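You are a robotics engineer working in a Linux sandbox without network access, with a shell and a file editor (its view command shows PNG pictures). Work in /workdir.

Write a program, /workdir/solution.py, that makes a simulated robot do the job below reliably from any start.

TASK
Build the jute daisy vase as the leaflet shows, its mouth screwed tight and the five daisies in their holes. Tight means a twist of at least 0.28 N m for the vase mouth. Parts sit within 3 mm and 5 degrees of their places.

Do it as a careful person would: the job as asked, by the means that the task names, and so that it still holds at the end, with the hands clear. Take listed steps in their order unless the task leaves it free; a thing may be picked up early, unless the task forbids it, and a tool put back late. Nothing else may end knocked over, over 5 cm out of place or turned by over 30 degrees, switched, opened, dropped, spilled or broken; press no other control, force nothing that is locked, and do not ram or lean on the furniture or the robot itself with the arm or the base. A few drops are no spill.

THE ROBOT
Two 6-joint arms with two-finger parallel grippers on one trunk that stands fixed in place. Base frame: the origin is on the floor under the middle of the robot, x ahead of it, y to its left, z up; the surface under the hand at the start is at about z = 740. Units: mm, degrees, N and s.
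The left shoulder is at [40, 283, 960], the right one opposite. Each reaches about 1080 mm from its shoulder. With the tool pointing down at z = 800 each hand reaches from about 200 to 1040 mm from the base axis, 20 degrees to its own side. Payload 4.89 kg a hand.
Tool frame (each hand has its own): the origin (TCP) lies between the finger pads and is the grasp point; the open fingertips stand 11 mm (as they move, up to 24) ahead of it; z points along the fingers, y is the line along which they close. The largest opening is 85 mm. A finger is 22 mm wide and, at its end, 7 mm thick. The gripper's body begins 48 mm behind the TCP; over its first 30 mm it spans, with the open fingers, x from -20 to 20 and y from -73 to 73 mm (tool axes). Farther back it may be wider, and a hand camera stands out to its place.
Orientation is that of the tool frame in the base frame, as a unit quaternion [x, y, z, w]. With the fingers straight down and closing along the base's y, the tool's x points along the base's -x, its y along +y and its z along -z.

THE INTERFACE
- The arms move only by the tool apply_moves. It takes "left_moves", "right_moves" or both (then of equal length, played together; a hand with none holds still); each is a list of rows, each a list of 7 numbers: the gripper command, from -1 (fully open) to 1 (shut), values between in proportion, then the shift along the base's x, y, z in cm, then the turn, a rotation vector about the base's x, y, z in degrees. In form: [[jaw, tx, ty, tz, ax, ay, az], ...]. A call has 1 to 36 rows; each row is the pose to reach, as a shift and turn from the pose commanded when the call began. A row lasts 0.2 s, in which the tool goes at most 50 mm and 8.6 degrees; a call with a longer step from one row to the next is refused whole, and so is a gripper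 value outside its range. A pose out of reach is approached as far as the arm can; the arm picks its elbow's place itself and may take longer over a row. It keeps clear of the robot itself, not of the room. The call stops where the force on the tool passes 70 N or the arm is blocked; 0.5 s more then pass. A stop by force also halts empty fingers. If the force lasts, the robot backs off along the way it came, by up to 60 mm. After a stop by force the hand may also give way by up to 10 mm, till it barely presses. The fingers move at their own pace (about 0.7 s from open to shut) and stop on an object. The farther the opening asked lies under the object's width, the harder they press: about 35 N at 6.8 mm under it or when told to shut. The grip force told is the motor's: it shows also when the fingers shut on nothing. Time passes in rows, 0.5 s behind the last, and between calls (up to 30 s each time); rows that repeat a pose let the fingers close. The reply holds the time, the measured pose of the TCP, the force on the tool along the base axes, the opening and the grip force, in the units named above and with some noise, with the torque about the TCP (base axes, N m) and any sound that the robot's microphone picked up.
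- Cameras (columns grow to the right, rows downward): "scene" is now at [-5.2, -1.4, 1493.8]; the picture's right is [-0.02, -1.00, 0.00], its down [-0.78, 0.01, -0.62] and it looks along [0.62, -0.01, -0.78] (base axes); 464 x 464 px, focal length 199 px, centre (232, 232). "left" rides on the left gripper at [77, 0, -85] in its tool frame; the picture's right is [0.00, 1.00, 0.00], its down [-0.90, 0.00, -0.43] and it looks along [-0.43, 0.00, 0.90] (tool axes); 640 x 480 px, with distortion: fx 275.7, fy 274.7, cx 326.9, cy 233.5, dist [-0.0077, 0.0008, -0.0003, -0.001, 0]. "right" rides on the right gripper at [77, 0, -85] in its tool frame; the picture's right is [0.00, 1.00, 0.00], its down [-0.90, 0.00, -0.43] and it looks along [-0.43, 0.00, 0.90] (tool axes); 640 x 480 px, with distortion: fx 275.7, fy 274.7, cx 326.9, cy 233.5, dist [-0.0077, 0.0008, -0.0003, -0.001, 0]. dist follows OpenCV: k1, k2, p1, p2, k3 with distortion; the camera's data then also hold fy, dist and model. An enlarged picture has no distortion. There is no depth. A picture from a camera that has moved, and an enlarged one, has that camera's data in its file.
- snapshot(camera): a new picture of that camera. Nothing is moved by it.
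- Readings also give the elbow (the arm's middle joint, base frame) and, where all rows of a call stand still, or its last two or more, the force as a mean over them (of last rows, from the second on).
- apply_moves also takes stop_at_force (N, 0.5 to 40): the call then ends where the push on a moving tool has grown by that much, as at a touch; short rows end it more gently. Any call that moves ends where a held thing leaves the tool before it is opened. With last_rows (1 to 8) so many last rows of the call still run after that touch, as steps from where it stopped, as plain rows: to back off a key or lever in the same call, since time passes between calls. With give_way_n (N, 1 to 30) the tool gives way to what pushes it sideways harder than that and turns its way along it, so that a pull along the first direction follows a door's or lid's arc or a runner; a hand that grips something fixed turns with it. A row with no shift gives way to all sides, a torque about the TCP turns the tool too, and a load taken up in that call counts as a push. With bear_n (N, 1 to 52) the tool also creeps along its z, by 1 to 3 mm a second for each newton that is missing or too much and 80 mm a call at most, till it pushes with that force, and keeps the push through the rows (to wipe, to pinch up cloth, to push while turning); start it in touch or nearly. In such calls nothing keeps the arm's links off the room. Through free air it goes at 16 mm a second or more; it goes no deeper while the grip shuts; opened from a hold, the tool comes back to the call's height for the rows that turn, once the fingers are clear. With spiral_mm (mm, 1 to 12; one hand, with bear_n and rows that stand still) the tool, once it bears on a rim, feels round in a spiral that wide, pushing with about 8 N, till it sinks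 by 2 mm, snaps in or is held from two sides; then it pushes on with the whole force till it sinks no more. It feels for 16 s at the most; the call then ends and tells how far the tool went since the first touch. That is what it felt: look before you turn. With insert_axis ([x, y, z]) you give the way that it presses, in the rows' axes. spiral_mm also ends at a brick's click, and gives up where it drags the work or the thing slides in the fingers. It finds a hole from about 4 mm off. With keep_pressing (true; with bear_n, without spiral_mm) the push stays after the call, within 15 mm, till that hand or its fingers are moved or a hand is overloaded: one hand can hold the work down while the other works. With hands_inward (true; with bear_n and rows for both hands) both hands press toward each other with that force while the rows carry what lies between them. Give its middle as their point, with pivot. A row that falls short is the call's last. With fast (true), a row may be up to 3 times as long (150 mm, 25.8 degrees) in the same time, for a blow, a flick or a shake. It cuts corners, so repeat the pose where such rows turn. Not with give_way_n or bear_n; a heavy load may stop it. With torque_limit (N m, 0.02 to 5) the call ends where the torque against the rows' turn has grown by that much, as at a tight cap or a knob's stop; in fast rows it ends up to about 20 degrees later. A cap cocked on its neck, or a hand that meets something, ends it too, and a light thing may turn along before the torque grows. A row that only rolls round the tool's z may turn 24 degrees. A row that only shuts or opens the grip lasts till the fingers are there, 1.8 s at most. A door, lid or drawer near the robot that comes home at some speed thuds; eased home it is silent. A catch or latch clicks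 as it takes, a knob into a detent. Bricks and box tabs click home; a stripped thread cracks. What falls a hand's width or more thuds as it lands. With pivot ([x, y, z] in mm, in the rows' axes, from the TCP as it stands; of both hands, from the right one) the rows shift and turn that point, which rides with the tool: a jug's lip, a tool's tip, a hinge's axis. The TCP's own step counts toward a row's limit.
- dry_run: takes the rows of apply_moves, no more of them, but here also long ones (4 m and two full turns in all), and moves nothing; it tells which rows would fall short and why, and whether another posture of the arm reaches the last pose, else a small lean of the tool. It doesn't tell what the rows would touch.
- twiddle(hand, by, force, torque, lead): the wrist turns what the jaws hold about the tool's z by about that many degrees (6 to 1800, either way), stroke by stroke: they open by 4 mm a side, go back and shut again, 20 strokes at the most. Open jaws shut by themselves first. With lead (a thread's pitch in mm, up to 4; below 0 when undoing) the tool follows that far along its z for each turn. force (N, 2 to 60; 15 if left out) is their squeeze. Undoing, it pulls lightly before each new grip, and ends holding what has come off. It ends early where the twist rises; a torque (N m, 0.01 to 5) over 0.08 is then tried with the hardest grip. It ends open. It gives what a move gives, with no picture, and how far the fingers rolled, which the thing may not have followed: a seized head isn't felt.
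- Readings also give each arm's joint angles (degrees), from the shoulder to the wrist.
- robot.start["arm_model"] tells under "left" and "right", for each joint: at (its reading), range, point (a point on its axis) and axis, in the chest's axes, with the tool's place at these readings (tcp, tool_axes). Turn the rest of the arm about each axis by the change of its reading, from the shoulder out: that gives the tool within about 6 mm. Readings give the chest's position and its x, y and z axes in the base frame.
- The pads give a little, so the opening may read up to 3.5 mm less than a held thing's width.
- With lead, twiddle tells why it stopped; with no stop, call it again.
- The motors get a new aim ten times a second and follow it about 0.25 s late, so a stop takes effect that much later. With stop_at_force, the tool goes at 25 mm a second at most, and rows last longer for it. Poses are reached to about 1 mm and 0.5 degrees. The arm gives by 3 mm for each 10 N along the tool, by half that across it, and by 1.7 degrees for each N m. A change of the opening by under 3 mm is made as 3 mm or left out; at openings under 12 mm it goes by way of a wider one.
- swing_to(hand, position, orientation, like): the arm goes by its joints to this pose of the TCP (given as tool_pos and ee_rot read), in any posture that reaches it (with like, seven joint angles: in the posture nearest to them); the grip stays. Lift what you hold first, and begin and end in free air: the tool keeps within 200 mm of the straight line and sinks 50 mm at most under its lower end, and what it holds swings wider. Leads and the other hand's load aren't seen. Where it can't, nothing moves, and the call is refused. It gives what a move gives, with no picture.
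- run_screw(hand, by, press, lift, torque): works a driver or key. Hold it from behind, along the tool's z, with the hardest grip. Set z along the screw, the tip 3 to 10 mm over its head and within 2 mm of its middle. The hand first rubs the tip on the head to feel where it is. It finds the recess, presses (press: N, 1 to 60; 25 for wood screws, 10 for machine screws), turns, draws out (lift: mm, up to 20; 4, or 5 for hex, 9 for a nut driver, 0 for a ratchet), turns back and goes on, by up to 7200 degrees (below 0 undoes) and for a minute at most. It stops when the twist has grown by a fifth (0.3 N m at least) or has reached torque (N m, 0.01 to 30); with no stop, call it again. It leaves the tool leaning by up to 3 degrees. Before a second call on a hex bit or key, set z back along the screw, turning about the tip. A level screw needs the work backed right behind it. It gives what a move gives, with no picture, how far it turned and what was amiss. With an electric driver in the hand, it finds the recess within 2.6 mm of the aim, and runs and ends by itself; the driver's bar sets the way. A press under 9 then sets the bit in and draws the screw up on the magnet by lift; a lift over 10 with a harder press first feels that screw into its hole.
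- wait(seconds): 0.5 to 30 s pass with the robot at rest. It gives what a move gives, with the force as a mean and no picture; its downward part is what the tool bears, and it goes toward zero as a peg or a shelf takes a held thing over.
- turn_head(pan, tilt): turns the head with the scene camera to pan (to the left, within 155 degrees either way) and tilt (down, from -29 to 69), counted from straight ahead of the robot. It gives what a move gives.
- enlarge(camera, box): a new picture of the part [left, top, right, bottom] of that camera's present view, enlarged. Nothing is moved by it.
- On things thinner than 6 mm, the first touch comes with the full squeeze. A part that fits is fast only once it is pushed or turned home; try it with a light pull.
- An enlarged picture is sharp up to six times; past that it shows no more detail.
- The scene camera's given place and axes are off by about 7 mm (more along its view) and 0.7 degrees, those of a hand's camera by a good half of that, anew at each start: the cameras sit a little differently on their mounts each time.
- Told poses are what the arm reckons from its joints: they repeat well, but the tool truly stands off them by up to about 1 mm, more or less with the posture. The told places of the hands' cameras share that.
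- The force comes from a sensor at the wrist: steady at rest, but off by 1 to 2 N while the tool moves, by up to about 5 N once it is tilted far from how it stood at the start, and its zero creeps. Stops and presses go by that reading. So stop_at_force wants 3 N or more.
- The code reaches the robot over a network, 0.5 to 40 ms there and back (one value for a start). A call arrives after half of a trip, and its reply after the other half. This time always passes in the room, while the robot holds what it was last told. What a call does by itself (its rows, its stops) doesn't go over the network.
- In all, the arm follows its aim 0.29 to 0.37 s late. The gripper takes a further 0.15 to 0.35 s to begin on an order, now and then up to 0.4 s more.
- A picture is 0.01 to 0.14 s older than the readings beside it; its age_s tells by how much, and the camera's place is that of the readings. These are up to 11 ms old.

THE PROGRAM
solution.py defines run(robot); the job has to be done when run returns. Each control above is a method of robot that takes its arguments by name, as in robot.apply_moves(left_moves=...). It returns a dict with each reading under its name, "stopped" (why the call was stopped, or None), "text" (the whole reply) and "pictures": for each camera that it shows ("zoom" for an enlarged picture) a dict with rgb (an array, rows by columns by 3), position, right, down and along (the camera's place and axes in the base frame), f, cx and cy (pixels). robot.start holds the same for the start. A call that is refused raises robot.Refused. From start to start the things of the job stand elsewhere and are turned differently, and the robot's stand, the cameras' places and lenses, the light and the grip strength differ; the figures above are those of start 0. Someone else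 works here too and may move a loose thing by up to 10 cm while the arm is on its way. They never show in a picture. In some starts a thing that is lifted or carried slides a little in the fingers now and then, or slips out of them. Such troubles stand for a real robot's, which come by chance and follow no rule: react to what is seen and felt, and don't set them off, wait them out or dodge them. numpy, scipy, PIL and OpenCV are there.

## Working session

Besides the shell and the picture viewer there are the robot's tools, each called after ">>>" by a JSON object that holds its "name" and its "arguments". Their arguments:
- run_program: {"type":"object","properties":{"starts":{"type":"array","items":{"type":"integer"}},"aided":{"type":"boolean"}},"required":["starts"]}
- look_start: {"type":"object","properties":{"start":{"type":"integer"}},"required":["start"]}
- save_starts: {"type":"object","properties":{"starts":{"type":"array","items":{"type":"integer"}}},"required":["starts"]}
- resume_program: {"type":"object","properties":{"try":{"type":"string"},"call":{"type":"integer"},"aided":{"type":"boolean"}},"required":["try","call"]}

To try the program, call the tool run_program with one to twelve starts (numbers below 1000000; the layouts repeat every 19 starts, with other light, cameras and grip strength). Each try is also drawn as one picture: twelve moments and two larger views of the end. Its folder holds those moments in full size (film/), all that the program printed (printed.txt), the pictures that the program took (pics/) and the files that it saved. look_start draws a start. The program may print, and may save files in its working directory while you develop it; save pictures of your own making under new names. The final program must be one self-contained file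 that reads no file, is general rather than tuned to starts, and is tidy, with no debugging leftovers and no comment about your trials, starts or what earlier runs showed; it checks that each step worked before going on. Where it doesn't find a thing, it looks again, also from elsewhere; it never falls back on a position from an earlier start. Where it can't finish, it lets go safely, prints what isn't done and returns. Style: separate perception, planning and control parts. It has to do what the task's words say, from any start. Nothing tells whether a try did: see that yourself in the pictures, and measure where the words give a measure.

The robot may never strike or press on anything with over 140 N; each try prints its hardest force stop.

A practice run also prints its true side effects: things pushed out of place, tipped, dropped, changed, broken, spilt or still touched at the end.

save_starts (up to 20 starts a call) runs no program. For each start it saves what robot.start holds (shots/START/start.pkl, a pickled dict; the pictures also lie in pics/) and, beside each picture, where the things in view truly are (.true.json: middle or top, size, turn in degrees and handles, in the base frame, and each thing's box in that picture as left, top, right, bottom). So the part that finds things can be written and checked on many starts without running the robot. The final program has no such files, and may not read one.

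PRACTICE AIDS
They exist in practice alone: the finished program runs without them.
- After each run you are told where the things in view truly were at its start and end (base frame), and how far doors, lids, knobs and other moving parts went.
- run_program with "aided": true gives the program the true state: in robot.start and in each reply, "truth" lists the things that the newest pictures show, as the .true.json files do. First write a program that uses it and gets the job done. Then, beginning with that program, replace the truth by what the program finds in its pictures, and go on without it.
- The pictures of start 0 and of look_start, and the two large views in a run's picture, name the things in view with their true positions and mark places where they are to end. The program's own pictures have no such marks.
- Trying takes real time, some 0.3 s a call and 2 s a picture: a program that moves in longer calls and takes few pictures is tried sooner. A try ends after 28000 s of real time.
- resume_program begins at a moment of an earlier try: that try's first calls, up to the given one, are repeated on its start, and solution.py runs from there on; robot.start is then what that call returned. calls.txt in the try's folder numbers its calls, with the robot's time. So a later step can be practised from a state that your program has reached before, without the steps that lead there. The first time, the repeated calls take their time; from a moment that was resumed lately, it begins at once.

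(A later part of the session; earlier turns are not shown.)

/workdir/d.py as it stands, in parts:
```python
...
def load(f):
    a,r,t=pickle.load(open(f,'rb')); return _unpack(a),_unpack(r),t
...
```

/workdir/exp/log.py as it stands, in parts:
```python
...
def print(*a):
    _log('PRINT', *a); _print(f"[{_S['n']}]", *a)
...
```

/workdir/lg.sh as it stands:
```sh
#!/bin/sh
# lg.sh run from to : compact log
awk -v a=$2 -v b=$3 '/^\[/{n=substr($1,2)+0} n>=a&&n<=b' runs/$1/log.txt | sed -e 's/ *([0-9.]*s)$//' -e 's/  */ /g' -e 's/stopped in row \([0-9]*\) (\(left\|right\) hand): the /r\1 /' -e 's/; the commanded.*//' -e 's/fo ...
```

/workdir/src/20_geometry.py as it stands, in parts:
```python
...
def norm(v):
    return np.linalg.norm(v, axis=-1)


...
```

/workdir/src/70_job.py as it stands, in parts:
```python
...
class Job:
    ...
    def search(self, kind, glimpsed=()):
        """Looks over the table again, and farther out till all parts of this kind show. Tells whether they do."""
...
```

>>> {"name": "run_program", "arguments": {"starts": [321,328,329,330,331,332,333,334,335,336,337,338], "aided": true}}

```text
start 321: the program ran to its end; ended at 824 s after 472 calls; force stops 0; side effects: none; picture: runs/047_start321/film.png
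truly, at the start (base frame, mm): green wound ring middle [648.0, 350.0, 758.0], turned -29.0 degrees; cream wound ring middle [764.0, 263.0, 758.0], turned -15.0 degrees; red wound ring middle [731.0, 481.0, 758.0], turned -90.0 degrees; beige wound ring middle [765.0, 355.0, 758.0], turned -90.0 degrees; purple wound ring middle [645.0, 267.0, 758.0], turned -168.0 degrees; five-hole stem block middle [637.0, -100.0, 762.0], turned -12.0 degrees; short twine daisy middle [743.0, -233.0, 749.0], turned -119.0 degrees; short twine daisy middle [825.0, -22.0, 764.0], turned -14.0 degrees; middling twine daisy middle [810.0, 100.0, 758.0], turned -171.0 degrees; middling twine daisy middle [748.0, -108.0, 758.0], turned -180.0 degrees; tall twine daisy middle [731.0, -43.0, 761.0], turned 178.0 degrees; vase mouth middle [675.0, 40.0, 764.0], turned -90.0 degrees; vase foot middle [725.0, 155.0, 812.0], turned -90.0 degrees; project board middle [725.0, 155.0, 756.0], turned -90.0 degrees
truly, at the end (base frame, mm): green wound ring middle [725.0, 156.0, 774.0], turned -49.0 degrees; cream wound ring middle [725.0, 156.0, 793.0], turned -30.0 degrees; red wound ring middle [725.0, 156.0, 812.0], turned -126.0 degrees; beige wound ring middle [725.0, 156.0, 831.0], turned -121.0 degrees; purple wound ring middle [725.0, 156.0, 850.0], turned 170.0 degrees; five-hole stem block middle [725.0, 155.0, 889.0], turned 1.0 degrees; short twine daisy middle [725.0, 173.0, 908.0], turned 164.0 degrees; short twine daisy middle [725.0, 136.0, 908.0], turned -123.0 degrees; middling twine daisy middle [746.0, 157.0, 919.0], turned -41.0 degrees; middling twine daisy middle [707.0, 153.0, 919.0], turned 16.0 degrees; tall twine daisy middle [725.0, 155.0, 931.0], turned 7.0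 degrees; vase mouth middle [725.0, 155.0, 875.0], turned -152.0 degrees
[213] The mouth is tight: it bore 0.91 N m.
[286] short red daisy: it is not where it was; looking again.
[471] The vase is built.

start 328: the program ran to its end; ended at 738 s after 442 calls; force stops 0; side effects: none; picture: runs/047_start328/film.png
truly, at the start (base frame, mm): green wound ring middle [734.0, 354.0, 758.0], turned -56.0 degrees; cream wound ring middle [866.0, 245.0, 758.0], turned 167.0 degrees; red wound ring middle [868.0, 388.0, 758.0], turned -5.0 degrees; beige wound ring middle [867.0, 122.0, 758.0], turned 41.0 degrees; purple wound ring middle [749.0, 212.0, 758.0], turned 171.0 degrees; five-hole stem block middle [897.0, -180.0, 759.0], turned 11.0 degrees; short twine daisy middle [671.0, 147.0, 764.0], turned 120.0 degrees; short twine daisy middle [797.0, -100.0, 764.0], turned -170.0 degrees; middling twine daisy middle [870.0, 54.0, 755.0], turned -99.0 degrees; middling twine daisy middle [796.0, -271.0, 749.0], turned 31.0 degrees; tall twine daisy middle [913.0, -92.0, 752.0], turned -38.0 degrees; vase mouth middle [666.0, 17.0, 764.0], turned 63.0 degrees
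truly, at the end (base frame, mm): green wound ring middle [775.0, 105.0, 774.0], turned -76.0 degrees; cream wound ring middle [774.0, 105.0, 793.0], turned 157.0 degrees; red wound ring middle [775.0, 105.0, 812.0], turned -29.0 degrees; beige wound ring middle [774.0, 105.0, 831.0], turned 38.0 degrees; purple wound ring middle [775.0, 105.0, 850.0], turned 155.0 degrees; five-hole stem block middle [774.0, 106.0, 889.0], turned 0.0 degrees; short twine daisy middle [773.0, 126.0, 908.0], turned -4.0 degrees; short twine daisy middle [774.0, 86.0, 908.0], turned 12.0 degrees; middling twine daisy middle [756.0, 107.0, 919.0], turned 176.0 degrees; middling twine daisy middle [793.0, 107.0, 919.0], turned -170.0 degrees; tall twine daisy middle [774.0, 108.0, 931.0], turned -33.0 degrees; vase mouth middle [775.0, 105.0, 875.0], turned -3.0 degrees
[55] cream ring: it has been moved; looking again.
[223] The mouth is tight: it bore 0.97 N m.
[441] The vase is built.

start 329: the program ran to its end; ended at 885 s after 512 calls; force stops 0; side effects: none; picture: runs/047_start329/film.png
truly, at the start (base frame, mm): green wound ring middle [750.0, 433.0, 758.0], turned 76.0 degrees; cream wound ring middle [710.0, 248.0, 758.0], turned 170.0 degrees; red wound ring middle [570.0, 224.0, 758.0], turned -81.0 degrees; beige wound ring middle [666.0, 338.0, 758.0], turned 12.0 degrees; purple wound ring middle [578.0, 305.0, 758.0], turned 88.0 degrees; five-hole stem block middle [603.0, -93.0, 762.0], turned -83.0 degrees; short twine daisy middle [691.0, -135.0, 764.0], turned -154.0 degrees; short twine daisy middle [693.0, 68.0, 764.0], turned -14.0 degrees; middling twine daisy middle [787.0, 60.0, 754.0], turned -152.0 degrees; middling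 twine daisy middle [590.0, 100.0, 758.0], turned -166.0 degrees; tall twine daisy middle [786.0, 185.0, 757.0], turned -19.0 degrees; vase mouth middle [558.0, -15.0, 762.0], turned -90.0 degrees; vase foot middle [675.0, 155.0, 812.0], turned -90.0 degrees; project board middle [675.0, 155.0, 756.0], turned -90.0 degrees
truly, at the end (base frame, mm): green wound ring middle [675.0, 155.0, 774.0], turned 50.0 degrees; cream wound ring middle [675.0, 155.0, 793.0], turned 151.0 degrees; red wound ring middle [675.0, 154.0, 812.0], turned -112.0 degrees; beige wound ring middle [675.0, 155.0, 831.0], turned -16.0 degrees; purple wound ring middle [675.0, 155.0, 850.0], turned 59.0 degrees; five-hole stem block middle [675.0, 154.0, 889.0], turned 179.0 degrees; short twine daisy middle [675.0, 135.0, 908.0], turned 169.0 degrees; short twine daisy middle [675.0, 174.0, 908.0], turned -11.0 degrees; middling twine daisy middle [656.0, 153.0, 919.0], turned 29.0 degrees; middling twine daisy middle [696.0, 155.0, 919.0], turned -12.0 degrees; tall twine daisy middle [674.0, 156.0, 931.0], turned -11.0 degrees; vase mouth middle [675.0, 155.0, 875.0], turned -135.0 degrees
[85] red ring: it slipped out of the fingers; looking again.
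[257] The mouth is tight: it bore 0.83 N m.
[273] stem block: it slipped out of the fingers; looking again.
[511] The vase is built.

start 330: the program ran to its end; ended at 657 s after 404 calls; force stops 0; side effects: none; picture: runs/047_start330/film.png
truly, at the start (base frame, mm): green wound ring middle [678.0, 147.0, 758.0], turned 21.0 degrees; cream wound ring middle [756.0, 94.0, 758.0], turned -4.0 degrees; red wound ring middle [734.0, 319.0, 758.0], turned -132.0 degrees; beige wound ring middle [789.0, 184.0, 758.0], turned -172.0 degrees; purple wound ring middle [632.0, 64.0, 758.0], turned 2.0 degrees; five-hole stem block middle [641.0, -215.0, 762.0], turned 116.0 degrees; short twine daisy middle [837.0, -407.0, 768.0], turned -25.0 degrees; short twine daisy middle [825.0, 35.0, 755.0], turned -121.0 degrees; middling twine daisy middle [811.0, -95.0, 758.0], turned 162.0 degrees; middling twine daisy middle [845.0, -275.0, 753.0], turned 37.0 degrees; tall twine daisy middle [755.0, -212.0, 774.0], turned -107.0 degrees; vase mouth middle [642.0, -113.0, 764.0], turned -113.0 degrees; vase foot middle [725.0, 5.0, 812.0], turned -90.0 degrees; project board middle [725.0, 5.0, 756.0], turned -90.0 degrees
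truly, at the end (base frame, mm): green wound ring middle [724.0, 6.0, 774.0], turned 6.0 degrees; cream wound ring middle [724.0, 6.0, 793.0], turned -11.0 degrees; red wound ring middle [724.0, 5.0, 812.0], turned -159.0 degrees; beige wound ring middle [724.0, 5.0, 831.0], turned 165.0 degrees; purple wound ring middle [725.0, 5.0, 850.0], turned -11.0 degrees; five-hole stem block middle [725.0, 6.0, 889.0], turned 89.0 degrees; short twine daisy middle [725.0, -12.0, 908.0], turned 71.0 degrees; short twine daisy middle [724.0, 26.0, 908.0], turned 113.0 degrees; middling twine daisy middle [745.0, 5.0, 919.0], turned 153.0 degrees; middling twine daisy middle [706.0, 8.0, 919.0], turned 158.0 degrees; tall twine daisy middle [724.0, 8.0, 931.0], turned 169.0 degrees; vase mouth middle [725.0, 5.0, 875.0], turned -175.0 degrees
[201] The mouth is tight: it bore 0.83 N m.
[403] The vase is built.

start 331: the program ran to its end; ended at 762 s after 467 calls; force stops 0; side effects: none; picture: runs/047_start331/film.png
truly, at the start (base frame, mm): green wound ring middle [667.0, 287.0, 758.0], turned -69.0 degrees; cream wound ring middle [814.0, 211.0, 758.0], turned -135.0 degrees; red wound ring middle [786.0, 423.0, 758.0], turned 171.0 degrees; beige wound ring middle [866.0, 303.0, 758.0], turned -19.0 degrees; purple wound ring middle [736.0, 213.0, 758.0], turned -90.0 degrees; five-hole stem block middle [658.0, -141.0, 760.0], turned 164.0 degrees; short twine daisy middle [832.0, -308.0, 768.0], turned 30.0 degrees; short twine daisy middle [923.0, -29.0, 749.0], turned 153.0 degrees; middling twine daisy middle [784.0, -94.0, 758.0], turned 8.0 degrees; middling twine daisy middle [781.0, -211.0, 756.0], turned 154.0 degrees;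 tall twine daisy middle [886.0, 92.0, 757.0], turned -76.0 degrees; vase mouth middle [740.0, -2.0, 764.0], turned -63.0 degrees; vase foot middle [775.0, 105.0, 812.0], turned -90.0 degrees; project board middle [775.0, 105.0, 756.0], turned -90.0 degrees
truly, at the end (base frame, mm): green wound ring middle [775.0, 106.0, 774.0], turned -80.0 degrees; cream wound ring middle [775.0, 106.0, 793.0], turned -146.0 degrees; red wound ring middle [775.0, 105.0, 812.0], turned 148.0 degrees; beige wound ring middle [774.0, 106.0, 831.0], turned -43.0 degrees; purple wound ring middle [775.0, 105.0, 850.0], turned -102.0 degrees; five-hole stem block middle [774.0, 106.0, 889.0], turned 179.0 degrees; short twine daisy middle [773.0, 87.0, 908.0], turned 35.0 degrees; short twine daisy middle [774.0, 126.0, 908.0], turned 145.0 degrees; middling twine daisy middle [794.0, 107.0, 919.0], turned 145.0 degrees; middling twine daisy middle [754.0, 108.0, 919.0], turned 134.0 degrees; tall twine daisy middle [773.0, 108.0, 931.0], turned 169.0 degrees; vase mouth middle [775.0, 105.0, 875.0], turned -144.0 degrees
[198] The mouth is tight: it bore 0.94 N m.
[466] The vase is built.

start 332: the program ran to its end; ended at 716 s after 441 calls; force stops 0; side effects: none; picture: runs/047_start332/film.png
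truly, at the start (base frame, mm): green wound ring middle [620.0, 245.0, 758.0], turned -90.0 degrees; cream wound ring middle [743.0, 167.0, 758.0], turned -30.0 degrees; red wound ring middle [678.0, 347.0, 758.0], turned -159.0 degrees; beige wound ring middle [715.0, 255.0, 758.0], turned -90.0 degrees; purple wound ring middle [579.0, 40.0, 758.0], turned -111.0 degrees; five-hole stem block middle [554.0, -159.0, 759.0], turned 103.0 degrees; short twine daisy middle [785.0, -211.0, 764.0], turned -114.0 degrees; short twine daisy middle [760.0, 56.0, 764.0], turned 179.0 degrees; middling twine daisy middle [703.0, -137.0, 758.0], turned -4.0 degrees; middling twine daisy middle [664.0, -206.0, 758.0], turned 76.0 degrees; tall twine daisy middle [780.0, -36.0, 761.0], turned 178.0 degrees; vase mouth middle [575.0, -47.0, 764.0], turned -134.0 degrees; vase foot middle [675.0, 55.0, 812.0], turned -90.0 degrees; project board middle [675.0, 55.0, 756.0], turned -90.0 degrees; vase leaflet middle [960.0, -3.0, 873.0], turned -89.0 degrees
truly, at the end (base frame, mm): green wound ring middle [675.0, 55.0, 774.0], turned -108.0 degrees; cream wound ring middle [676.0, 55.0, 793.0], turned -45.0 degrees; red wound ring middle [676.0, 55.0, 812.0], turned 167.0 degrees; beige wound ring middle [676.0, 56.0, 831.0], turned -113.0 degrees; purple wound ring middle [675.0, 56.0, 850.0], turned -112.0 degrees; five-hole stem block middle [674.0, 55.0, 889.0], turned 90.0 degrees; short twine daisy middle [675.0, 35.0, 908.0], turned 137.0 degrees; short twine daisy middle [675.0, 75.0, 908.0], turned -2.0 degrees; middling twine daisy middle [656.0, 56.0, 919.0], turned 124.0 degrees; middling twine daisy middle [695.0, 57.0, 919.0], turned 166.0 degrees; tall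 twine daisy middle [674.0, 55.0, 931.0], turned -18.0 degrees; vase mouth middle [675.0, 55.0, 875.0], turned 142.0 degrees
[199] The mouth is tight: it bore 0.81 N m.
[440] The vase is built.

start 333: the program ran to its end; ended at 808 s after 475 calls; force stops 0; side effects: none; picture: runs/047_start333/film.png
truly, at the start (base frame, mm): green wound ring middle [727.0, 379.0, 758.0], turned -177.0 degrees; cream wound ring middle [790.0, 163.0, 758.0], turned 44.0 degrees; red wound ring middle [800.0, 332.0, 758.0], turned 86.0 degrees; beige wound ring middle [787.0, 251.0, 758.0], turned -63.0 degrees; purple wound ring middle [640.0, 219.0, 758.0], turned -34.0 degrees; five-hole stem block middle [637.0, 100.0, 762.0], turned -7.0 degrees; short twine daisy middle [878.0, -289.0, 768.0], turned 151.0 degrees; middling twine daisy middle [837.0, -35.0, 754.0], turned -20.0 degrees; middling twine daisy middle [823.0, -200.0, 758.0], turned 173.0 degrees; tall twine daisy middle [831.0, -131.0, 757.0], turned 32.0 degrees; vase mouth middle [675.0, -60.0, 764.0], turned -90.0 degrees; vase foot middle [725.0, 55.0, 812.0], turned -90.0 degrees; project board middle [725.0, 55.0, 756.0], turned -90.0 degrees
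truly, at the end (base frame, mm): green wound ring middle [725.0, 56.0, 774.0], turned 153.0 degrees; cream wound ring middle [725.0, 55.0, 793.0], turned 27.0 degrees; red wound ring middle [725.0, 55.0, 812.0], turned 57.0 degrees; beige wound ring middle [725.0, 55.0, 831.0], turned -94.0 degrees; purple wound ring middle [725.0, 55.0, 850.0], turned -55.0 degrees; five-hole stem block middle [725.0, 55.0, 889.0], turned -3.0 degrees; short twine daisy middle [725.0, 35.0, 908.0], turned 82.0 degrees; short twine daisy middle [726.0, 75.0, 908.0], turned -59.0 degrees; middling twine daisy middle [746.0, 56.0, 919.0], turned 163.0 degrees; middling twine daisy middle [707.0, 57.0, 919.0], turned 112.0 degrees; tall twine daisy middle [726.0, 56.0, 931.0], turned 167.0 degrees; vase mouth middle [725.0, 55.0, 875.0], turned -161.0 degrees
truly, parts that move: light switch rocker turns from -7 (shut) to 7 (open) degrees: 7 at the start, 7 to 7 on the way, 7 at the end
[212] The mouth is tight: it bore 0.78 N m.
[257] short red daisy: it is not where it was; looking again.
[474] The vase is built.

start 334: the program ran to its end; ended at 633 s after 395 calls; force stops 0; side effects: none; picture: runs/047_start334/film.png
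truly, at the start (base frame, mm): green wound ring middle [533.0, 236.0, 758.0], turned 87.0 degrees; cream wound ring middle [714.0, 156.0, 758.0], turned 47.0 degrees; red wound ring middle [652.0, 360.0, 758.0], turned -133.0 degrees; beige wound ring middle [665.0, 255.0, 758.0], turned -90.0 degrees; purple wound ring middle [575.0, 165.0, 758.0], turned -90.0 degrees; five-hole stem block middle [572.0, -195.0, 762.0], turned -111.0 degrees; short twine daisy middle [524.0, -202.0, 756.0], turned -162.0 degrees; short twine daisy middle [731.0, 228.0, 764.0], turned -156.0 degrees; middling twine daisy middle [636.0, -21.0, 758.0], turned -97.0 degrees; middling twine daisy middle [672.0, -302.0, 749.0], turned 98.0 degrees; tall twine daisy middle [728.0, -54.0, 761.0], turned -176.0 degrees; vase mouth middle [523.0, -70.0, 764.0], turned 73.0 degrees; vase foot middle [625.0, 55.0, 812.0], turned -90.0 degrees; project board middle [625.0, 55.0, 756.0], turned -90.0 degrees; vase leaflet middle [909.0, 88.0, 873.0], turned -91.0 degrees
truly, at the end (base frame, mm): green wound ring middle [624.0, 56.0, 774.0], turned 62.0 degrees; cream wound ring middle [625.0, 55.0, 793.0], turned 35.0 degrees; red wound ring middle [625.0, 55.0, 812.0], turned -170.0 degrees; beige wound ring middle [625.0, 55.0, 831.0], turned -121.0 degrees; purple wound ring middle [624.0, 55.0, 850.0], turned -106.0 degrees; five-hole stem block middle [624.0, 55.0, 889.0], turned -90.0 degrees; short twine daisy middle [624.0, 36.0, 908.0], turned 133.0 degrees; short twine daisy middle [624.0, 73.0, 908.0], turned -12.0 degrees; middling twine daisy middle [606.0, 56.0, 919.0], turned -172.0 degrees; middling twine daisy middle [642.0, 56.0, 919.0], turned 172.0 degrees; tall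 twine daisy middle [624.0, 54.0, 931.0], turned 161.0 degrees; vase mouth middle [625.0, 55.0, 875.0], turned 11.0 degrees
[207] The mouth is tight: it bore 0.77 N m.
[394] The vase is built.

start 335: the program ran to its end; ended at 730 s after 425 calls; force stops 0; side effects: none; picture: runs/047_start335/film.png
truly, at the start (base frame, mm): green wound ring middle [639.0, 297.0, 758.0], turned -55.0 degrees; cream wound ring middle [728.0, 212.0, 758.0], turned 23.0 degrees; red wound ring middle [798.0, 358.0, 758.0], turned -48.0 degrees; beige wound ring middle [814.0, 248.0, 758.0], turned 14.0 degrees; purple wound ring middle [626.0, 112.0, 758.0], turned 114.0 degrees; five-hole stem block middle [606.0, -130.0, 760.0], turned 55.0 degrees; short twine daisy middle [724.0, -170.0, 764.0], turned -82.0 degrees; short twine daisy middle [757.0, 4.0, 764.0], turned -177.0 degrees; middling twine daisy middle [840.0, 55.0, 753.0], turned 44.0 degrees; middling twine daisy middle [836.0, -151.0, 753.0], turned 126.0 degrees; tall twine daisy middle [763.0, -74.0, 775.0], turned -79.0 degrees; vase mouth middle [746.0, -243.0, 760.0], turned -62.0 degrees; vase foot middle [725.0, 105.0, 812.0], turned -90.0 degrees; project board middle [725.0, 105.0, 756.0], turned -90.0 degrees; vase leaflet middle [974.0, 105.0, 873.0], turned -90.0 degrees
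truly, at the end (base frame, mm): green wound ring middle [726.0, 105.0, 774.0], turned -78.0 degrees; cream wound ring middle [726.0, 105.0, 793.0], turned 12.0 degrees; red wound ring middle [725.0, 106.0, 812.0], turned -70.0 degrees; beige wound ring middle [725.0, 106.0, 831.0], turned 1.0 degrees; purple wound ring middle [726.0, 105.0, 850.0], turned 102.0 degrees; five-hole stem block middle [725.0, 106.0, 889.0], turned 0.0 degrees; short twine daisy middle [724.0, 86.0, 908.0], turned -22.0 degrees; short twine daisy middle [726.0, 126.0, 908.0], turned 69.0 degrees; middling twine daisy middle [705.0, 105.0, 919.0], turned 135.0 degrees; middling twine daisy middle [744.0, 108.0, 919.0], turned -168.0 degrees; tall twine daisy middle [723.0, 105.0, 931.0], turned 10.0 degrees; vase mouth middle [725.0, 105.0, 875.0], turned -107.0 degrees
[200] The mouth is tight: it bore 0.86 N m.
[424] The vase is built.

start 336: the program ran to its end; ended at 610 s after 372 calls; force stops 0; side effects: none; picture: runs/047_start336/film.png
truly, at the start (base frame, mm): green wound ring middle [741.0, 506.0, 754.0], turned 124.0 degrees; cream wound ring middle [825.0, 265.0, 758.0], turned -90.0 degrees; red wound ring middle [824.0, 439.0, 758.0], turned -73.0 degrees; beige wound ring middle [835.0, 356.0, 758.0], turned -7.0 degrees; purple wound ring middle [690.0, 250.0, 758.0], turned -39.0 degrees; five-hole stem block middle [774.0, -151.0, 762.0], turned -77.0 degrees; short twine daisy middle [686.0, 145.0, 764.0], turned -65.0 degrees; short twine daisy middle [882.0, 39.0, 764.0], turned -66.0 degrees; middling twine daisy middle [790.0, 5.0, 758.0], turned -171.0 degrees; middling twine daisy middle [843.0, -238.0, 749.0], turned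 -100.0 degrees; tall twine daisy middle [901.0, 203.0, 757.0], turned -152.0 degrees; vase mouth middle [653.0, 49.0, 761.0], turned -102.0 degrees; vase foot middle [775.0, 155.0, 812.0], turned -90.0 degrees
truly, at the end (base frame, mm): green wound ring middle [774.0, 155.0, 774.0], turned 80.0 degrees; cream wound ring middle [775.0, 155.0, 793.0], turned -105.0 degrees; red wound ring middle [774.0, 155.0, 812.0], turned -106.0 degrees; beige wound ring middle [774.0, 155.0, 831.0], turned -37.0 degrees; purple wound ring middle [775.0, 155.0, 850.0], turned -62.0 degrees; five-hole stem block middle [775.0, 156.0, 889.0], turned -90.0 degrees; short twine daisy middle [776.0, 136.0, 908.0], turned -13.0 degrees; short twine daisy middle [774.0, 174.0, 908.0], turned -12.0 degrees; middling twine daisy middle [790.0, 5.0, 758.0], turned -171.0 degrees; middling twine daisy middle [848.0, -237.0, 749.0], turned -101.0 degrees; tall twine daisy middle [901.0, 203.0, 757.0], turned -152.0 degrees; vase mouth middle [775.0, 155.0, 875.0], turned -170.0 degrees
ut of the fingers; looking again.
[340] middling white daisy: there is no room to look at it; looking again.
[341] middling white daisy: there is no room to look at it; looking again.
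[342] middling white daisy: there is no room to look at it; looking again.
[343] middling white daisy: there is no room to look at it; looking again.
[344] middling white daisy: there is no room to look at it; looking again.
[345] middling white daisy: there is no room to look at it; looking again.
[346] middling white daisy: there is no room to look at it; looking again.
[347] middling white daisy: there is no room to look at it; looking again.
[348] middling white daisy: there is no room to look at it; looking again.
[349] middling white daisy: there is no room to look at it; looking again.
[350] middling white daisy: there is no room to look at it; looking again.
[351] middling white daisy: there is no room to look at it; looking again.
[352] middling white daisy: there is no room to look at it; looking again.
[353] middling white daisy: there is no room to look at it; looking again.
[354] middling white daisy: there is no room to look at it; looking again.
[355] middling white daisy: there is no room to look at it; looking again.
[356] middling white daisy: there is no room to look at it; looking again.
[357] middling white daisy: there is no room to look at it; looking again.
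[358] middling white daisy: there is no room to look at it; looking again.
[359] middling white daisy: there is no room to look at it; looking again.
[360] middling white daisy: there is no room to look at it; looking again.
[361] middling white daisy: there is no room to look at it; looking again.
[362] middling white daisy: there is no room to look at it; looking again.
[363] middling white daisy: there is no room to look at it; looking again.
[364] middling white daisy: there is no room to look at it; looking again.
[365] middling white daisy: there is no room to look at it; looking again.
[366] middling white daisy: there is no room to look at it; looking again.
[367] middling white daisy: there is no room to look at it; looking again.
[368] middling white daisy: there is no room to look at it; looking again.
[369] middling white daisy: there is no room to look at it; looking again.
[370] middling white daisy: there is no room to look at it; looking again.
[370] Stopped, as the middling white daisy could not be built in. Not built in: middling white daisy, middling white daisy, tall pink daisy.

start 337: the program ran to its end; ended at 645 s after 400 calls; force stops 0; side effects: none; picture: runs/047_start337/film.png
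truly, at the start (base frame, mm): green wound ring middle [681.0, 135.0, 758.0], turned -155.0 degrees; cream wound ring middle [819.0, 86.0, 758.0], turned -101.0 degrees; red wound ring middle [694.0, 255.0, 758.0], turned 145.0 degrees; beige wound ring middle [825.0, -16.0, 758.0], turned 8.0 degrees; purple wound ring middle [801.0, 258.0, 758.0], turned -23.0 degrees; five-hole stem block middle [629.0, -146.0, 762.0], turned -115.0 degrees; short twine daisy middle [725.0, -350.0, 763.0], turned -147.0 degrees; short twine daisy middle [779.0, -150.0, 780.0], turned -90.0 degrees; middling twine daisy middle [723.0, -140.0, 758.0], turned -39.0 degrees; middling twine daisy middle [830.0, -379.0, 753.0], turned -13.0 degrees; tall twine daisy middle [779.0, -246.0, 803.0], turned -90.0 degrees; vase mouth middle [635.0, -34.0, 764.0], turned -84.0 degrees; vase foot middle [725.0, -45.0, 812.0], turned -90.0 degrees; project board middle [725.0, -45.0, 756.0], turned -90.0 degrees
truly, at the end (base frame, mm): green wound ring middle [724.0, -45.0, 774.0], turned -167.0 degrees; cream wound ring middle [725.0, -45.0, 793.0], turned -118.0 degrees; red wound ring middle [725.0, -45.0, 812.0], turned 116.0 degrees; beige wound ring middle [724.0, -45.0, 831.0], turned -4.0 degrees; purple wound ring middle [725.0, -46.0, 850.0], turned -59.0 degrees; five-hole stem block middle [725.0, -46.0, 889.0], turned -90.0 degrees; short twine daisy middle [725.0, -65.0, 908.0], turned 177.0 degrees; short twine daisy middle [724.0, -26.0, 908.0], turned 170.0 degrees; middling twine daisy middle [746.0, -44.0, 919.0], turned -165.0 degrees; middling twine daisy middle [706.0, -44.0, 919.0], turned 136.0 degrees; tall twine daisy middle [724.0, -44.0, 931.0], turned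 -37.0 degrees; vase mouth middle [725.0, -45.0, 875.0], turned -157.0 degrees
truly, parts that move: light switch rocker turns from -7 (shut) to 7 (open) degrees: 7 at the start, 7 to 7 on the way, 7 at the end
[212] The mouth is tight: it bore 0.80 N m.
[399] The vase is built.

start 338: the program ran to its end; ended at 646 s after 421 calls; force stops 0; side effects: none; picture: runs/047_start338/film.png
truly, at the start (base frame, mm): green wound ring middle [616.0, 108.0, 758.0], turned 1.0 degrees; cream wound ring middle [824.0, 82.0, 758.0], turned 15.0 degrees; red wound ring middle [604.0, 293.0, 756.0], turned 91.0 degrees; beige wound ring middle [765.0, 255.0, 758.0], turned -90.0 degrees; purple wound ring middle [792.0, 326.0, 758.0], turned -124.0 degrees; five-hole stem block middle [661.0, -192.0, 762.0], turned 94.0 degrees; short twine daisy middle [706.0, -288.0, 753.0], turned -6.0 degrees; short twine daisy middle [780.0, -50.0, 779.0], turned -90.0 degrees; middling twine daisy middle [834.0, -60.0, 753.0], turned 136.0 degrees; middling twine daisy middle [783.0, -284.0, 753.0], turned -53.0 degrees; tall twine daisy middle [751.0, -157.0, 774.0], turned -116.0 degrees; vase mouth middle [682.0, -42.0, 764.0], turned 169.0 degrees; vase foot middle [725.0, 55.0, 812.0], turned -90.0 degrees; project board middle [725.0, 55.0, 756.0], turned -90.0 degrees
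truly, at the end (base frame, mm): green wound ring middle [725.0, 55.0, 774.0], turned -1.0 degrees; cream wound ring middle [725.0, 56.0, 793.0], turned 9.0 degrees; red wound ring middle [724.0, 56.0, 812.0], turned 62.0 degrees; beige wound ring middle [725.0, 55.0, 831.0], turned -115.0 degrees; purple wound ring middle [724.0, 55.0, 850.0], turned -157.0 degrees; five-hole stem block middle [726.0, 55.0, 889.0], turned 92.0 degrees; short twine daisy middle [726.0, 35.0, 908.0], turned -52.0 degrees; short twine daisy middle [724.0, 74.0, 908.0], turned -11.0 degrees; middling twine daisy middle [706.0, 56.0, 919.0], turned 171.0 degrees; middling twine daisy middle [746.0, 58.0, 919.0], turned 167.0 degrees; tall twine daisy middle [725.0, 56.0, 931.0], turned 170.0 degrees; vase mouth middle [725.0, 55.0, 875.0], turned 108.0 degrees
[206] The mouth is tight: it bore 0.92 N m.
[420] The vase is built.
```

```bash
cd /workdir; ./lg.sh 047_start336 325 342 170; cat > t_bias.py <<'E'
import glob,pickle,re,sys,numpy as np
R={}; B={}
for run in sorted(sum([glob.glob('/workdir/runs/%s_start*'%a) for a in sys.argv[1:]],[])):
    fs=sorted(glob.glob(run+'/d*fit_planted*.pkl'),key=lambda f:int(re.search(r'(\d+)\.pkl',f).group(1)))
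    prev=None
    for f in fs:
        a,r,t=pickle.load(open(f,'rb'))
        if not t or a is None: continue
        b=[x for x in t if x['name'].startswith('five')]; m=[x for x in t if x['name']=='vase mouth']
        if not b or not m: continue
        side=a[0][0][7]; seat=a[2][1]; kind=a[1][1]
        D=[x for x in t if x['name'].startswith(kind.split()[0]) and x['centre'][2]>880 and np.linalg.norm(np.array(x['centre'][:2])-seat[:2])<8]
        if not D: continue
        bc=np.array(b[0]['centre'][:2]); d=np.array(D[0]['centre'][:2])-bc; yaw=np.radians((b[0]['yaw']+45)%90-45); c,s=np.cos(yaw),np.sin(yaw)
        e=min((d-h for h in ((0,0),(19.2*c,19.2*s),(-19.2*c,-19.2*s),(-19.2*s,19.2*c),(19.2*s,-19.2*c))),key=np.linalg.norm)
        R.setdefault((kind,side),[]).append([*e,D[0]['tilt'],*(r[2][2][:2,2]*57.3)])
        if prev is not None: B.setdefault((kind,side),[]).append(bc-prev)
        prev=bc
for k,v in sorted(R.items()):
    v=np.array(v); print(k,len(v),'offset mean',v[:,:2].mean(0).round(2),'sd',v[:,:2].std(0).round(2),'tilt',v[:,2].mean().round(1),'seen lean mean',v[:,3:].mean(0).round(1),'sd',v[:,3:].std(0).round(1),'block moved',np.mean(B.get(k,[[0,0]]),0).round(2))
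    print('     y:',np.sort(v[:,4].round().astype(int)),'\n     x:',np.sort(v[:,3].round().astype(int)))
E
python t_bias.py 042 045 046 047
```

```text
[325 544] block_offset left [1.42 0.24 -0.83]
[325 544] block_offset scene [0.24 0.48 0.42]
[325 544] fit_planted short red daisy at [771.04 173.69 931.15] tilt 4.2 score 0.62 err [-1.6 0.83 -0.78] tt 5 yaw -12.0 off [-2.43 -1.96 -1.35]
[325 544] STEP middling white daisy
[325 544] plan_move middling white daisy side 1 builds True slant 80 lean 20 w 29.0 cost 6.9
[325 544] plan_move middling white daisy side -1 builds True slant 60 lean 21 w 29.0 cost 3.0
[330 557] refit middling white daisy at [809.99 -232.15 755.64] tilt 79.4 score 0.73 err [0.83 -0.39 0.22] tt 80 yaw -100.0 moved 2.5
[330 557] plan_move middling white daisy side -1 builds True slant 60 lean 19 w 29.0 cost 2.6
[333 560] is_there True 0.75
[334 563] feel False left [-0.07 -0.62 0.42] F [-0.5 0.9 0.7] gap 45.2 sq 0.0
[336 565] grip True gap 23.0 of 29.0 squeeze 6.6
[338 570] stop: r11 held thing left the tool
[338 570] >> heard: thud
[339 571] PRINT middling white daisy: it slipped out of the fingers; looking again.
[340 573] PRINT middling white daisy: there is no room to look at it; looking again.
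[341 575] PRINT middling white daisy: there is no room to look at it; looking again.
[342 576] PRINT middling white daisy: there is no room to look at it; looking again.
('middling white daisy', 'left') 18 offset mean [0.54 0.07] sd [1.14 1.25] tilt 3.1 seen lean mean [ 0.8 -0. ] sd [2.3 2.5] block moved [ 0.   -0.11]
     y: [-4 -4 -3 -3 -3 -2 -1 -1 -1  0  0  1  2  2  3  3  4  4] 
     x: [-3 -3 -2 -2 -1 -1  0  0  1  2  2  2  3  3  3  3  4  4]
('middling white daisy', 'right') 64 offset mean [0.64 0.86] sd [1.02 1.09] tilt 3.5 seen lean mean [1.1 1.6] sd [2. 2.] block moved [ 0.   -0.06]
     y: [-3 -3 -3 -3 -3 -2 -2 -1 -1 -1 -1 -1  0  0  0  0  1  1  1  1  1  1  2  2
  2  2  2  2  2  2  2  2  2  3  3  3  3  3  3  3  3  3  3  3  3  3  3  3
  3  3  3  3  3  3  3  3  3  3  4  4  4  4  4  5] 
     x: [-3 -3 -3 -3 -2 -2 -2 -2 -2 -1 -1 -1  0  0  0  0  0  0  0  0  0  0  0  0
  0  0  1  1  1  1  1  1  1  1  1  2  2  2  2  3  3  3  3  3  3  3  3  3
  3  3  3  3  3  3  3  3  3  3  3  3  3  3  4  4]
('short red daisy', 'left') 34 offset mean [-0.09 -0.35] sd [0.67 0.76] tilt 2.3 seen lean mean [-0.  -1.1] sd [1.6 2. ] block moved [-0.06  0.12]
     y: [-4 -3 -3 -3 -3 -3 -3 -3 -3 -3 -3 -3 -3 -3 -2 -2 -2 -2 -2 -1  0  0  0  0
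  0  0  1  1  1  2  2  2  3  3] 
     x: [-3 -3 -3 -2 -2 -2 -2 -2 -1 -1 -1  0  0  0  0  0  0  0  0  0  0  0  0  1
  1  1  1  2  2  2  2  2  3  3]
('short red daisy', 'right') 50 offset mean [-0.04  0.28] sd [0.63 0.91] tilt 2.1 seen lean mean [0.2 0.8] sd [1.4 1.9] block moved [0.04 0.  ]
     y: [-3 -3 -2 -2 -2 -2 -2 -2 -1 -1 -1 -1 -1 -1 -1  0  0  0  0  0  0  0  1  1
  1  1  1  1  2  2  2  2  2  2  2  2  2  3  3  3  3  3  3  3  3  3  3  3
  3  3] 
     x: [-3 -3 -2 -2 -2 -1 -1 -1 -1 -1 -1 -1 -1  0  0  0  0  0  0  0  0  0  0  0
  0  0  0  0  0  0  0  0  0  0  0  1  1  1  1  1  1  1  2  2  2  3  3  3
  3  3]
('tall pink daisy', 'left') 12 offset mean [-0.08 -0.33] sd [0.95 1.31] tilt 1.9 seen lean mean [-0. -1.] sd [1.4 1.5] block moved [-0.08  0.08]
     y: [-3 -3 -3 -2 -1 -1 -1  0  0  0  1  1] 
     x: [-3  0  0  0  0  0  0  0  0  0  1  3]
('tall pink daisy', 'right') 29 offset mean [-0.14  0.76] sd [1.14 1.33] tilt 2.1 seen lean mean [-0.   1.1] sd [1.3 1.9] block moved [-0.14  0.17]
     y: [-3 -3 -2 -1 -1 -1  0  0  0  0  0  0  0  2  2  2  2  2  2  3  3  3  3  3
  3  3  3  3  3] 
     x: [-3 -1 -1 -1 -1 -1 -1 -1 -1 -1 -1 -1  0  0  0  0  0  0  0  0  0  0  0  0
  1  1  3  3  3]
```

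```bash
cd /workdir && ls src exp && wc -l src/*.py && cat build.sh
```

```text
exp:
base.py
ctl0.py
e1.py
e2.py
e3.py
e4.py
log.py
x1.py
x2.py
x3.py
x4.py
x5.py
x6.py
x_astray.py
x_lean.py
x_seat.py
x_top.py

src:
10_head.py
20_geometry.py
22_kit.py
24_world.py
30_views.py
32_edges.py
34_fixtures.py
36_parts.py
38_close.py
50_motion.py
52_grasps.py
60_control.py
70_job.py
    19 src/10_head.py
    93 src/20_geometry.py
   171 src/22_kit.py
    70 src/24_world.py
   154 src/30_views.py
   153 src/32_edges.py
    78 src/34_fixtures.py
   318 src/36_parts.py
   163 src/38_close.py
   217 src/50_motion.py
   227 src/52_grasps.py
   176 src/60_control.py
   472 src/70_job.py
  2311 total
#!/bin/sh
cd /workdir && cat src/*.py "$@" > solution.py && python3 -c "import ast;ast.parse(open('solution.py').read())" && wc -l solution.py
```

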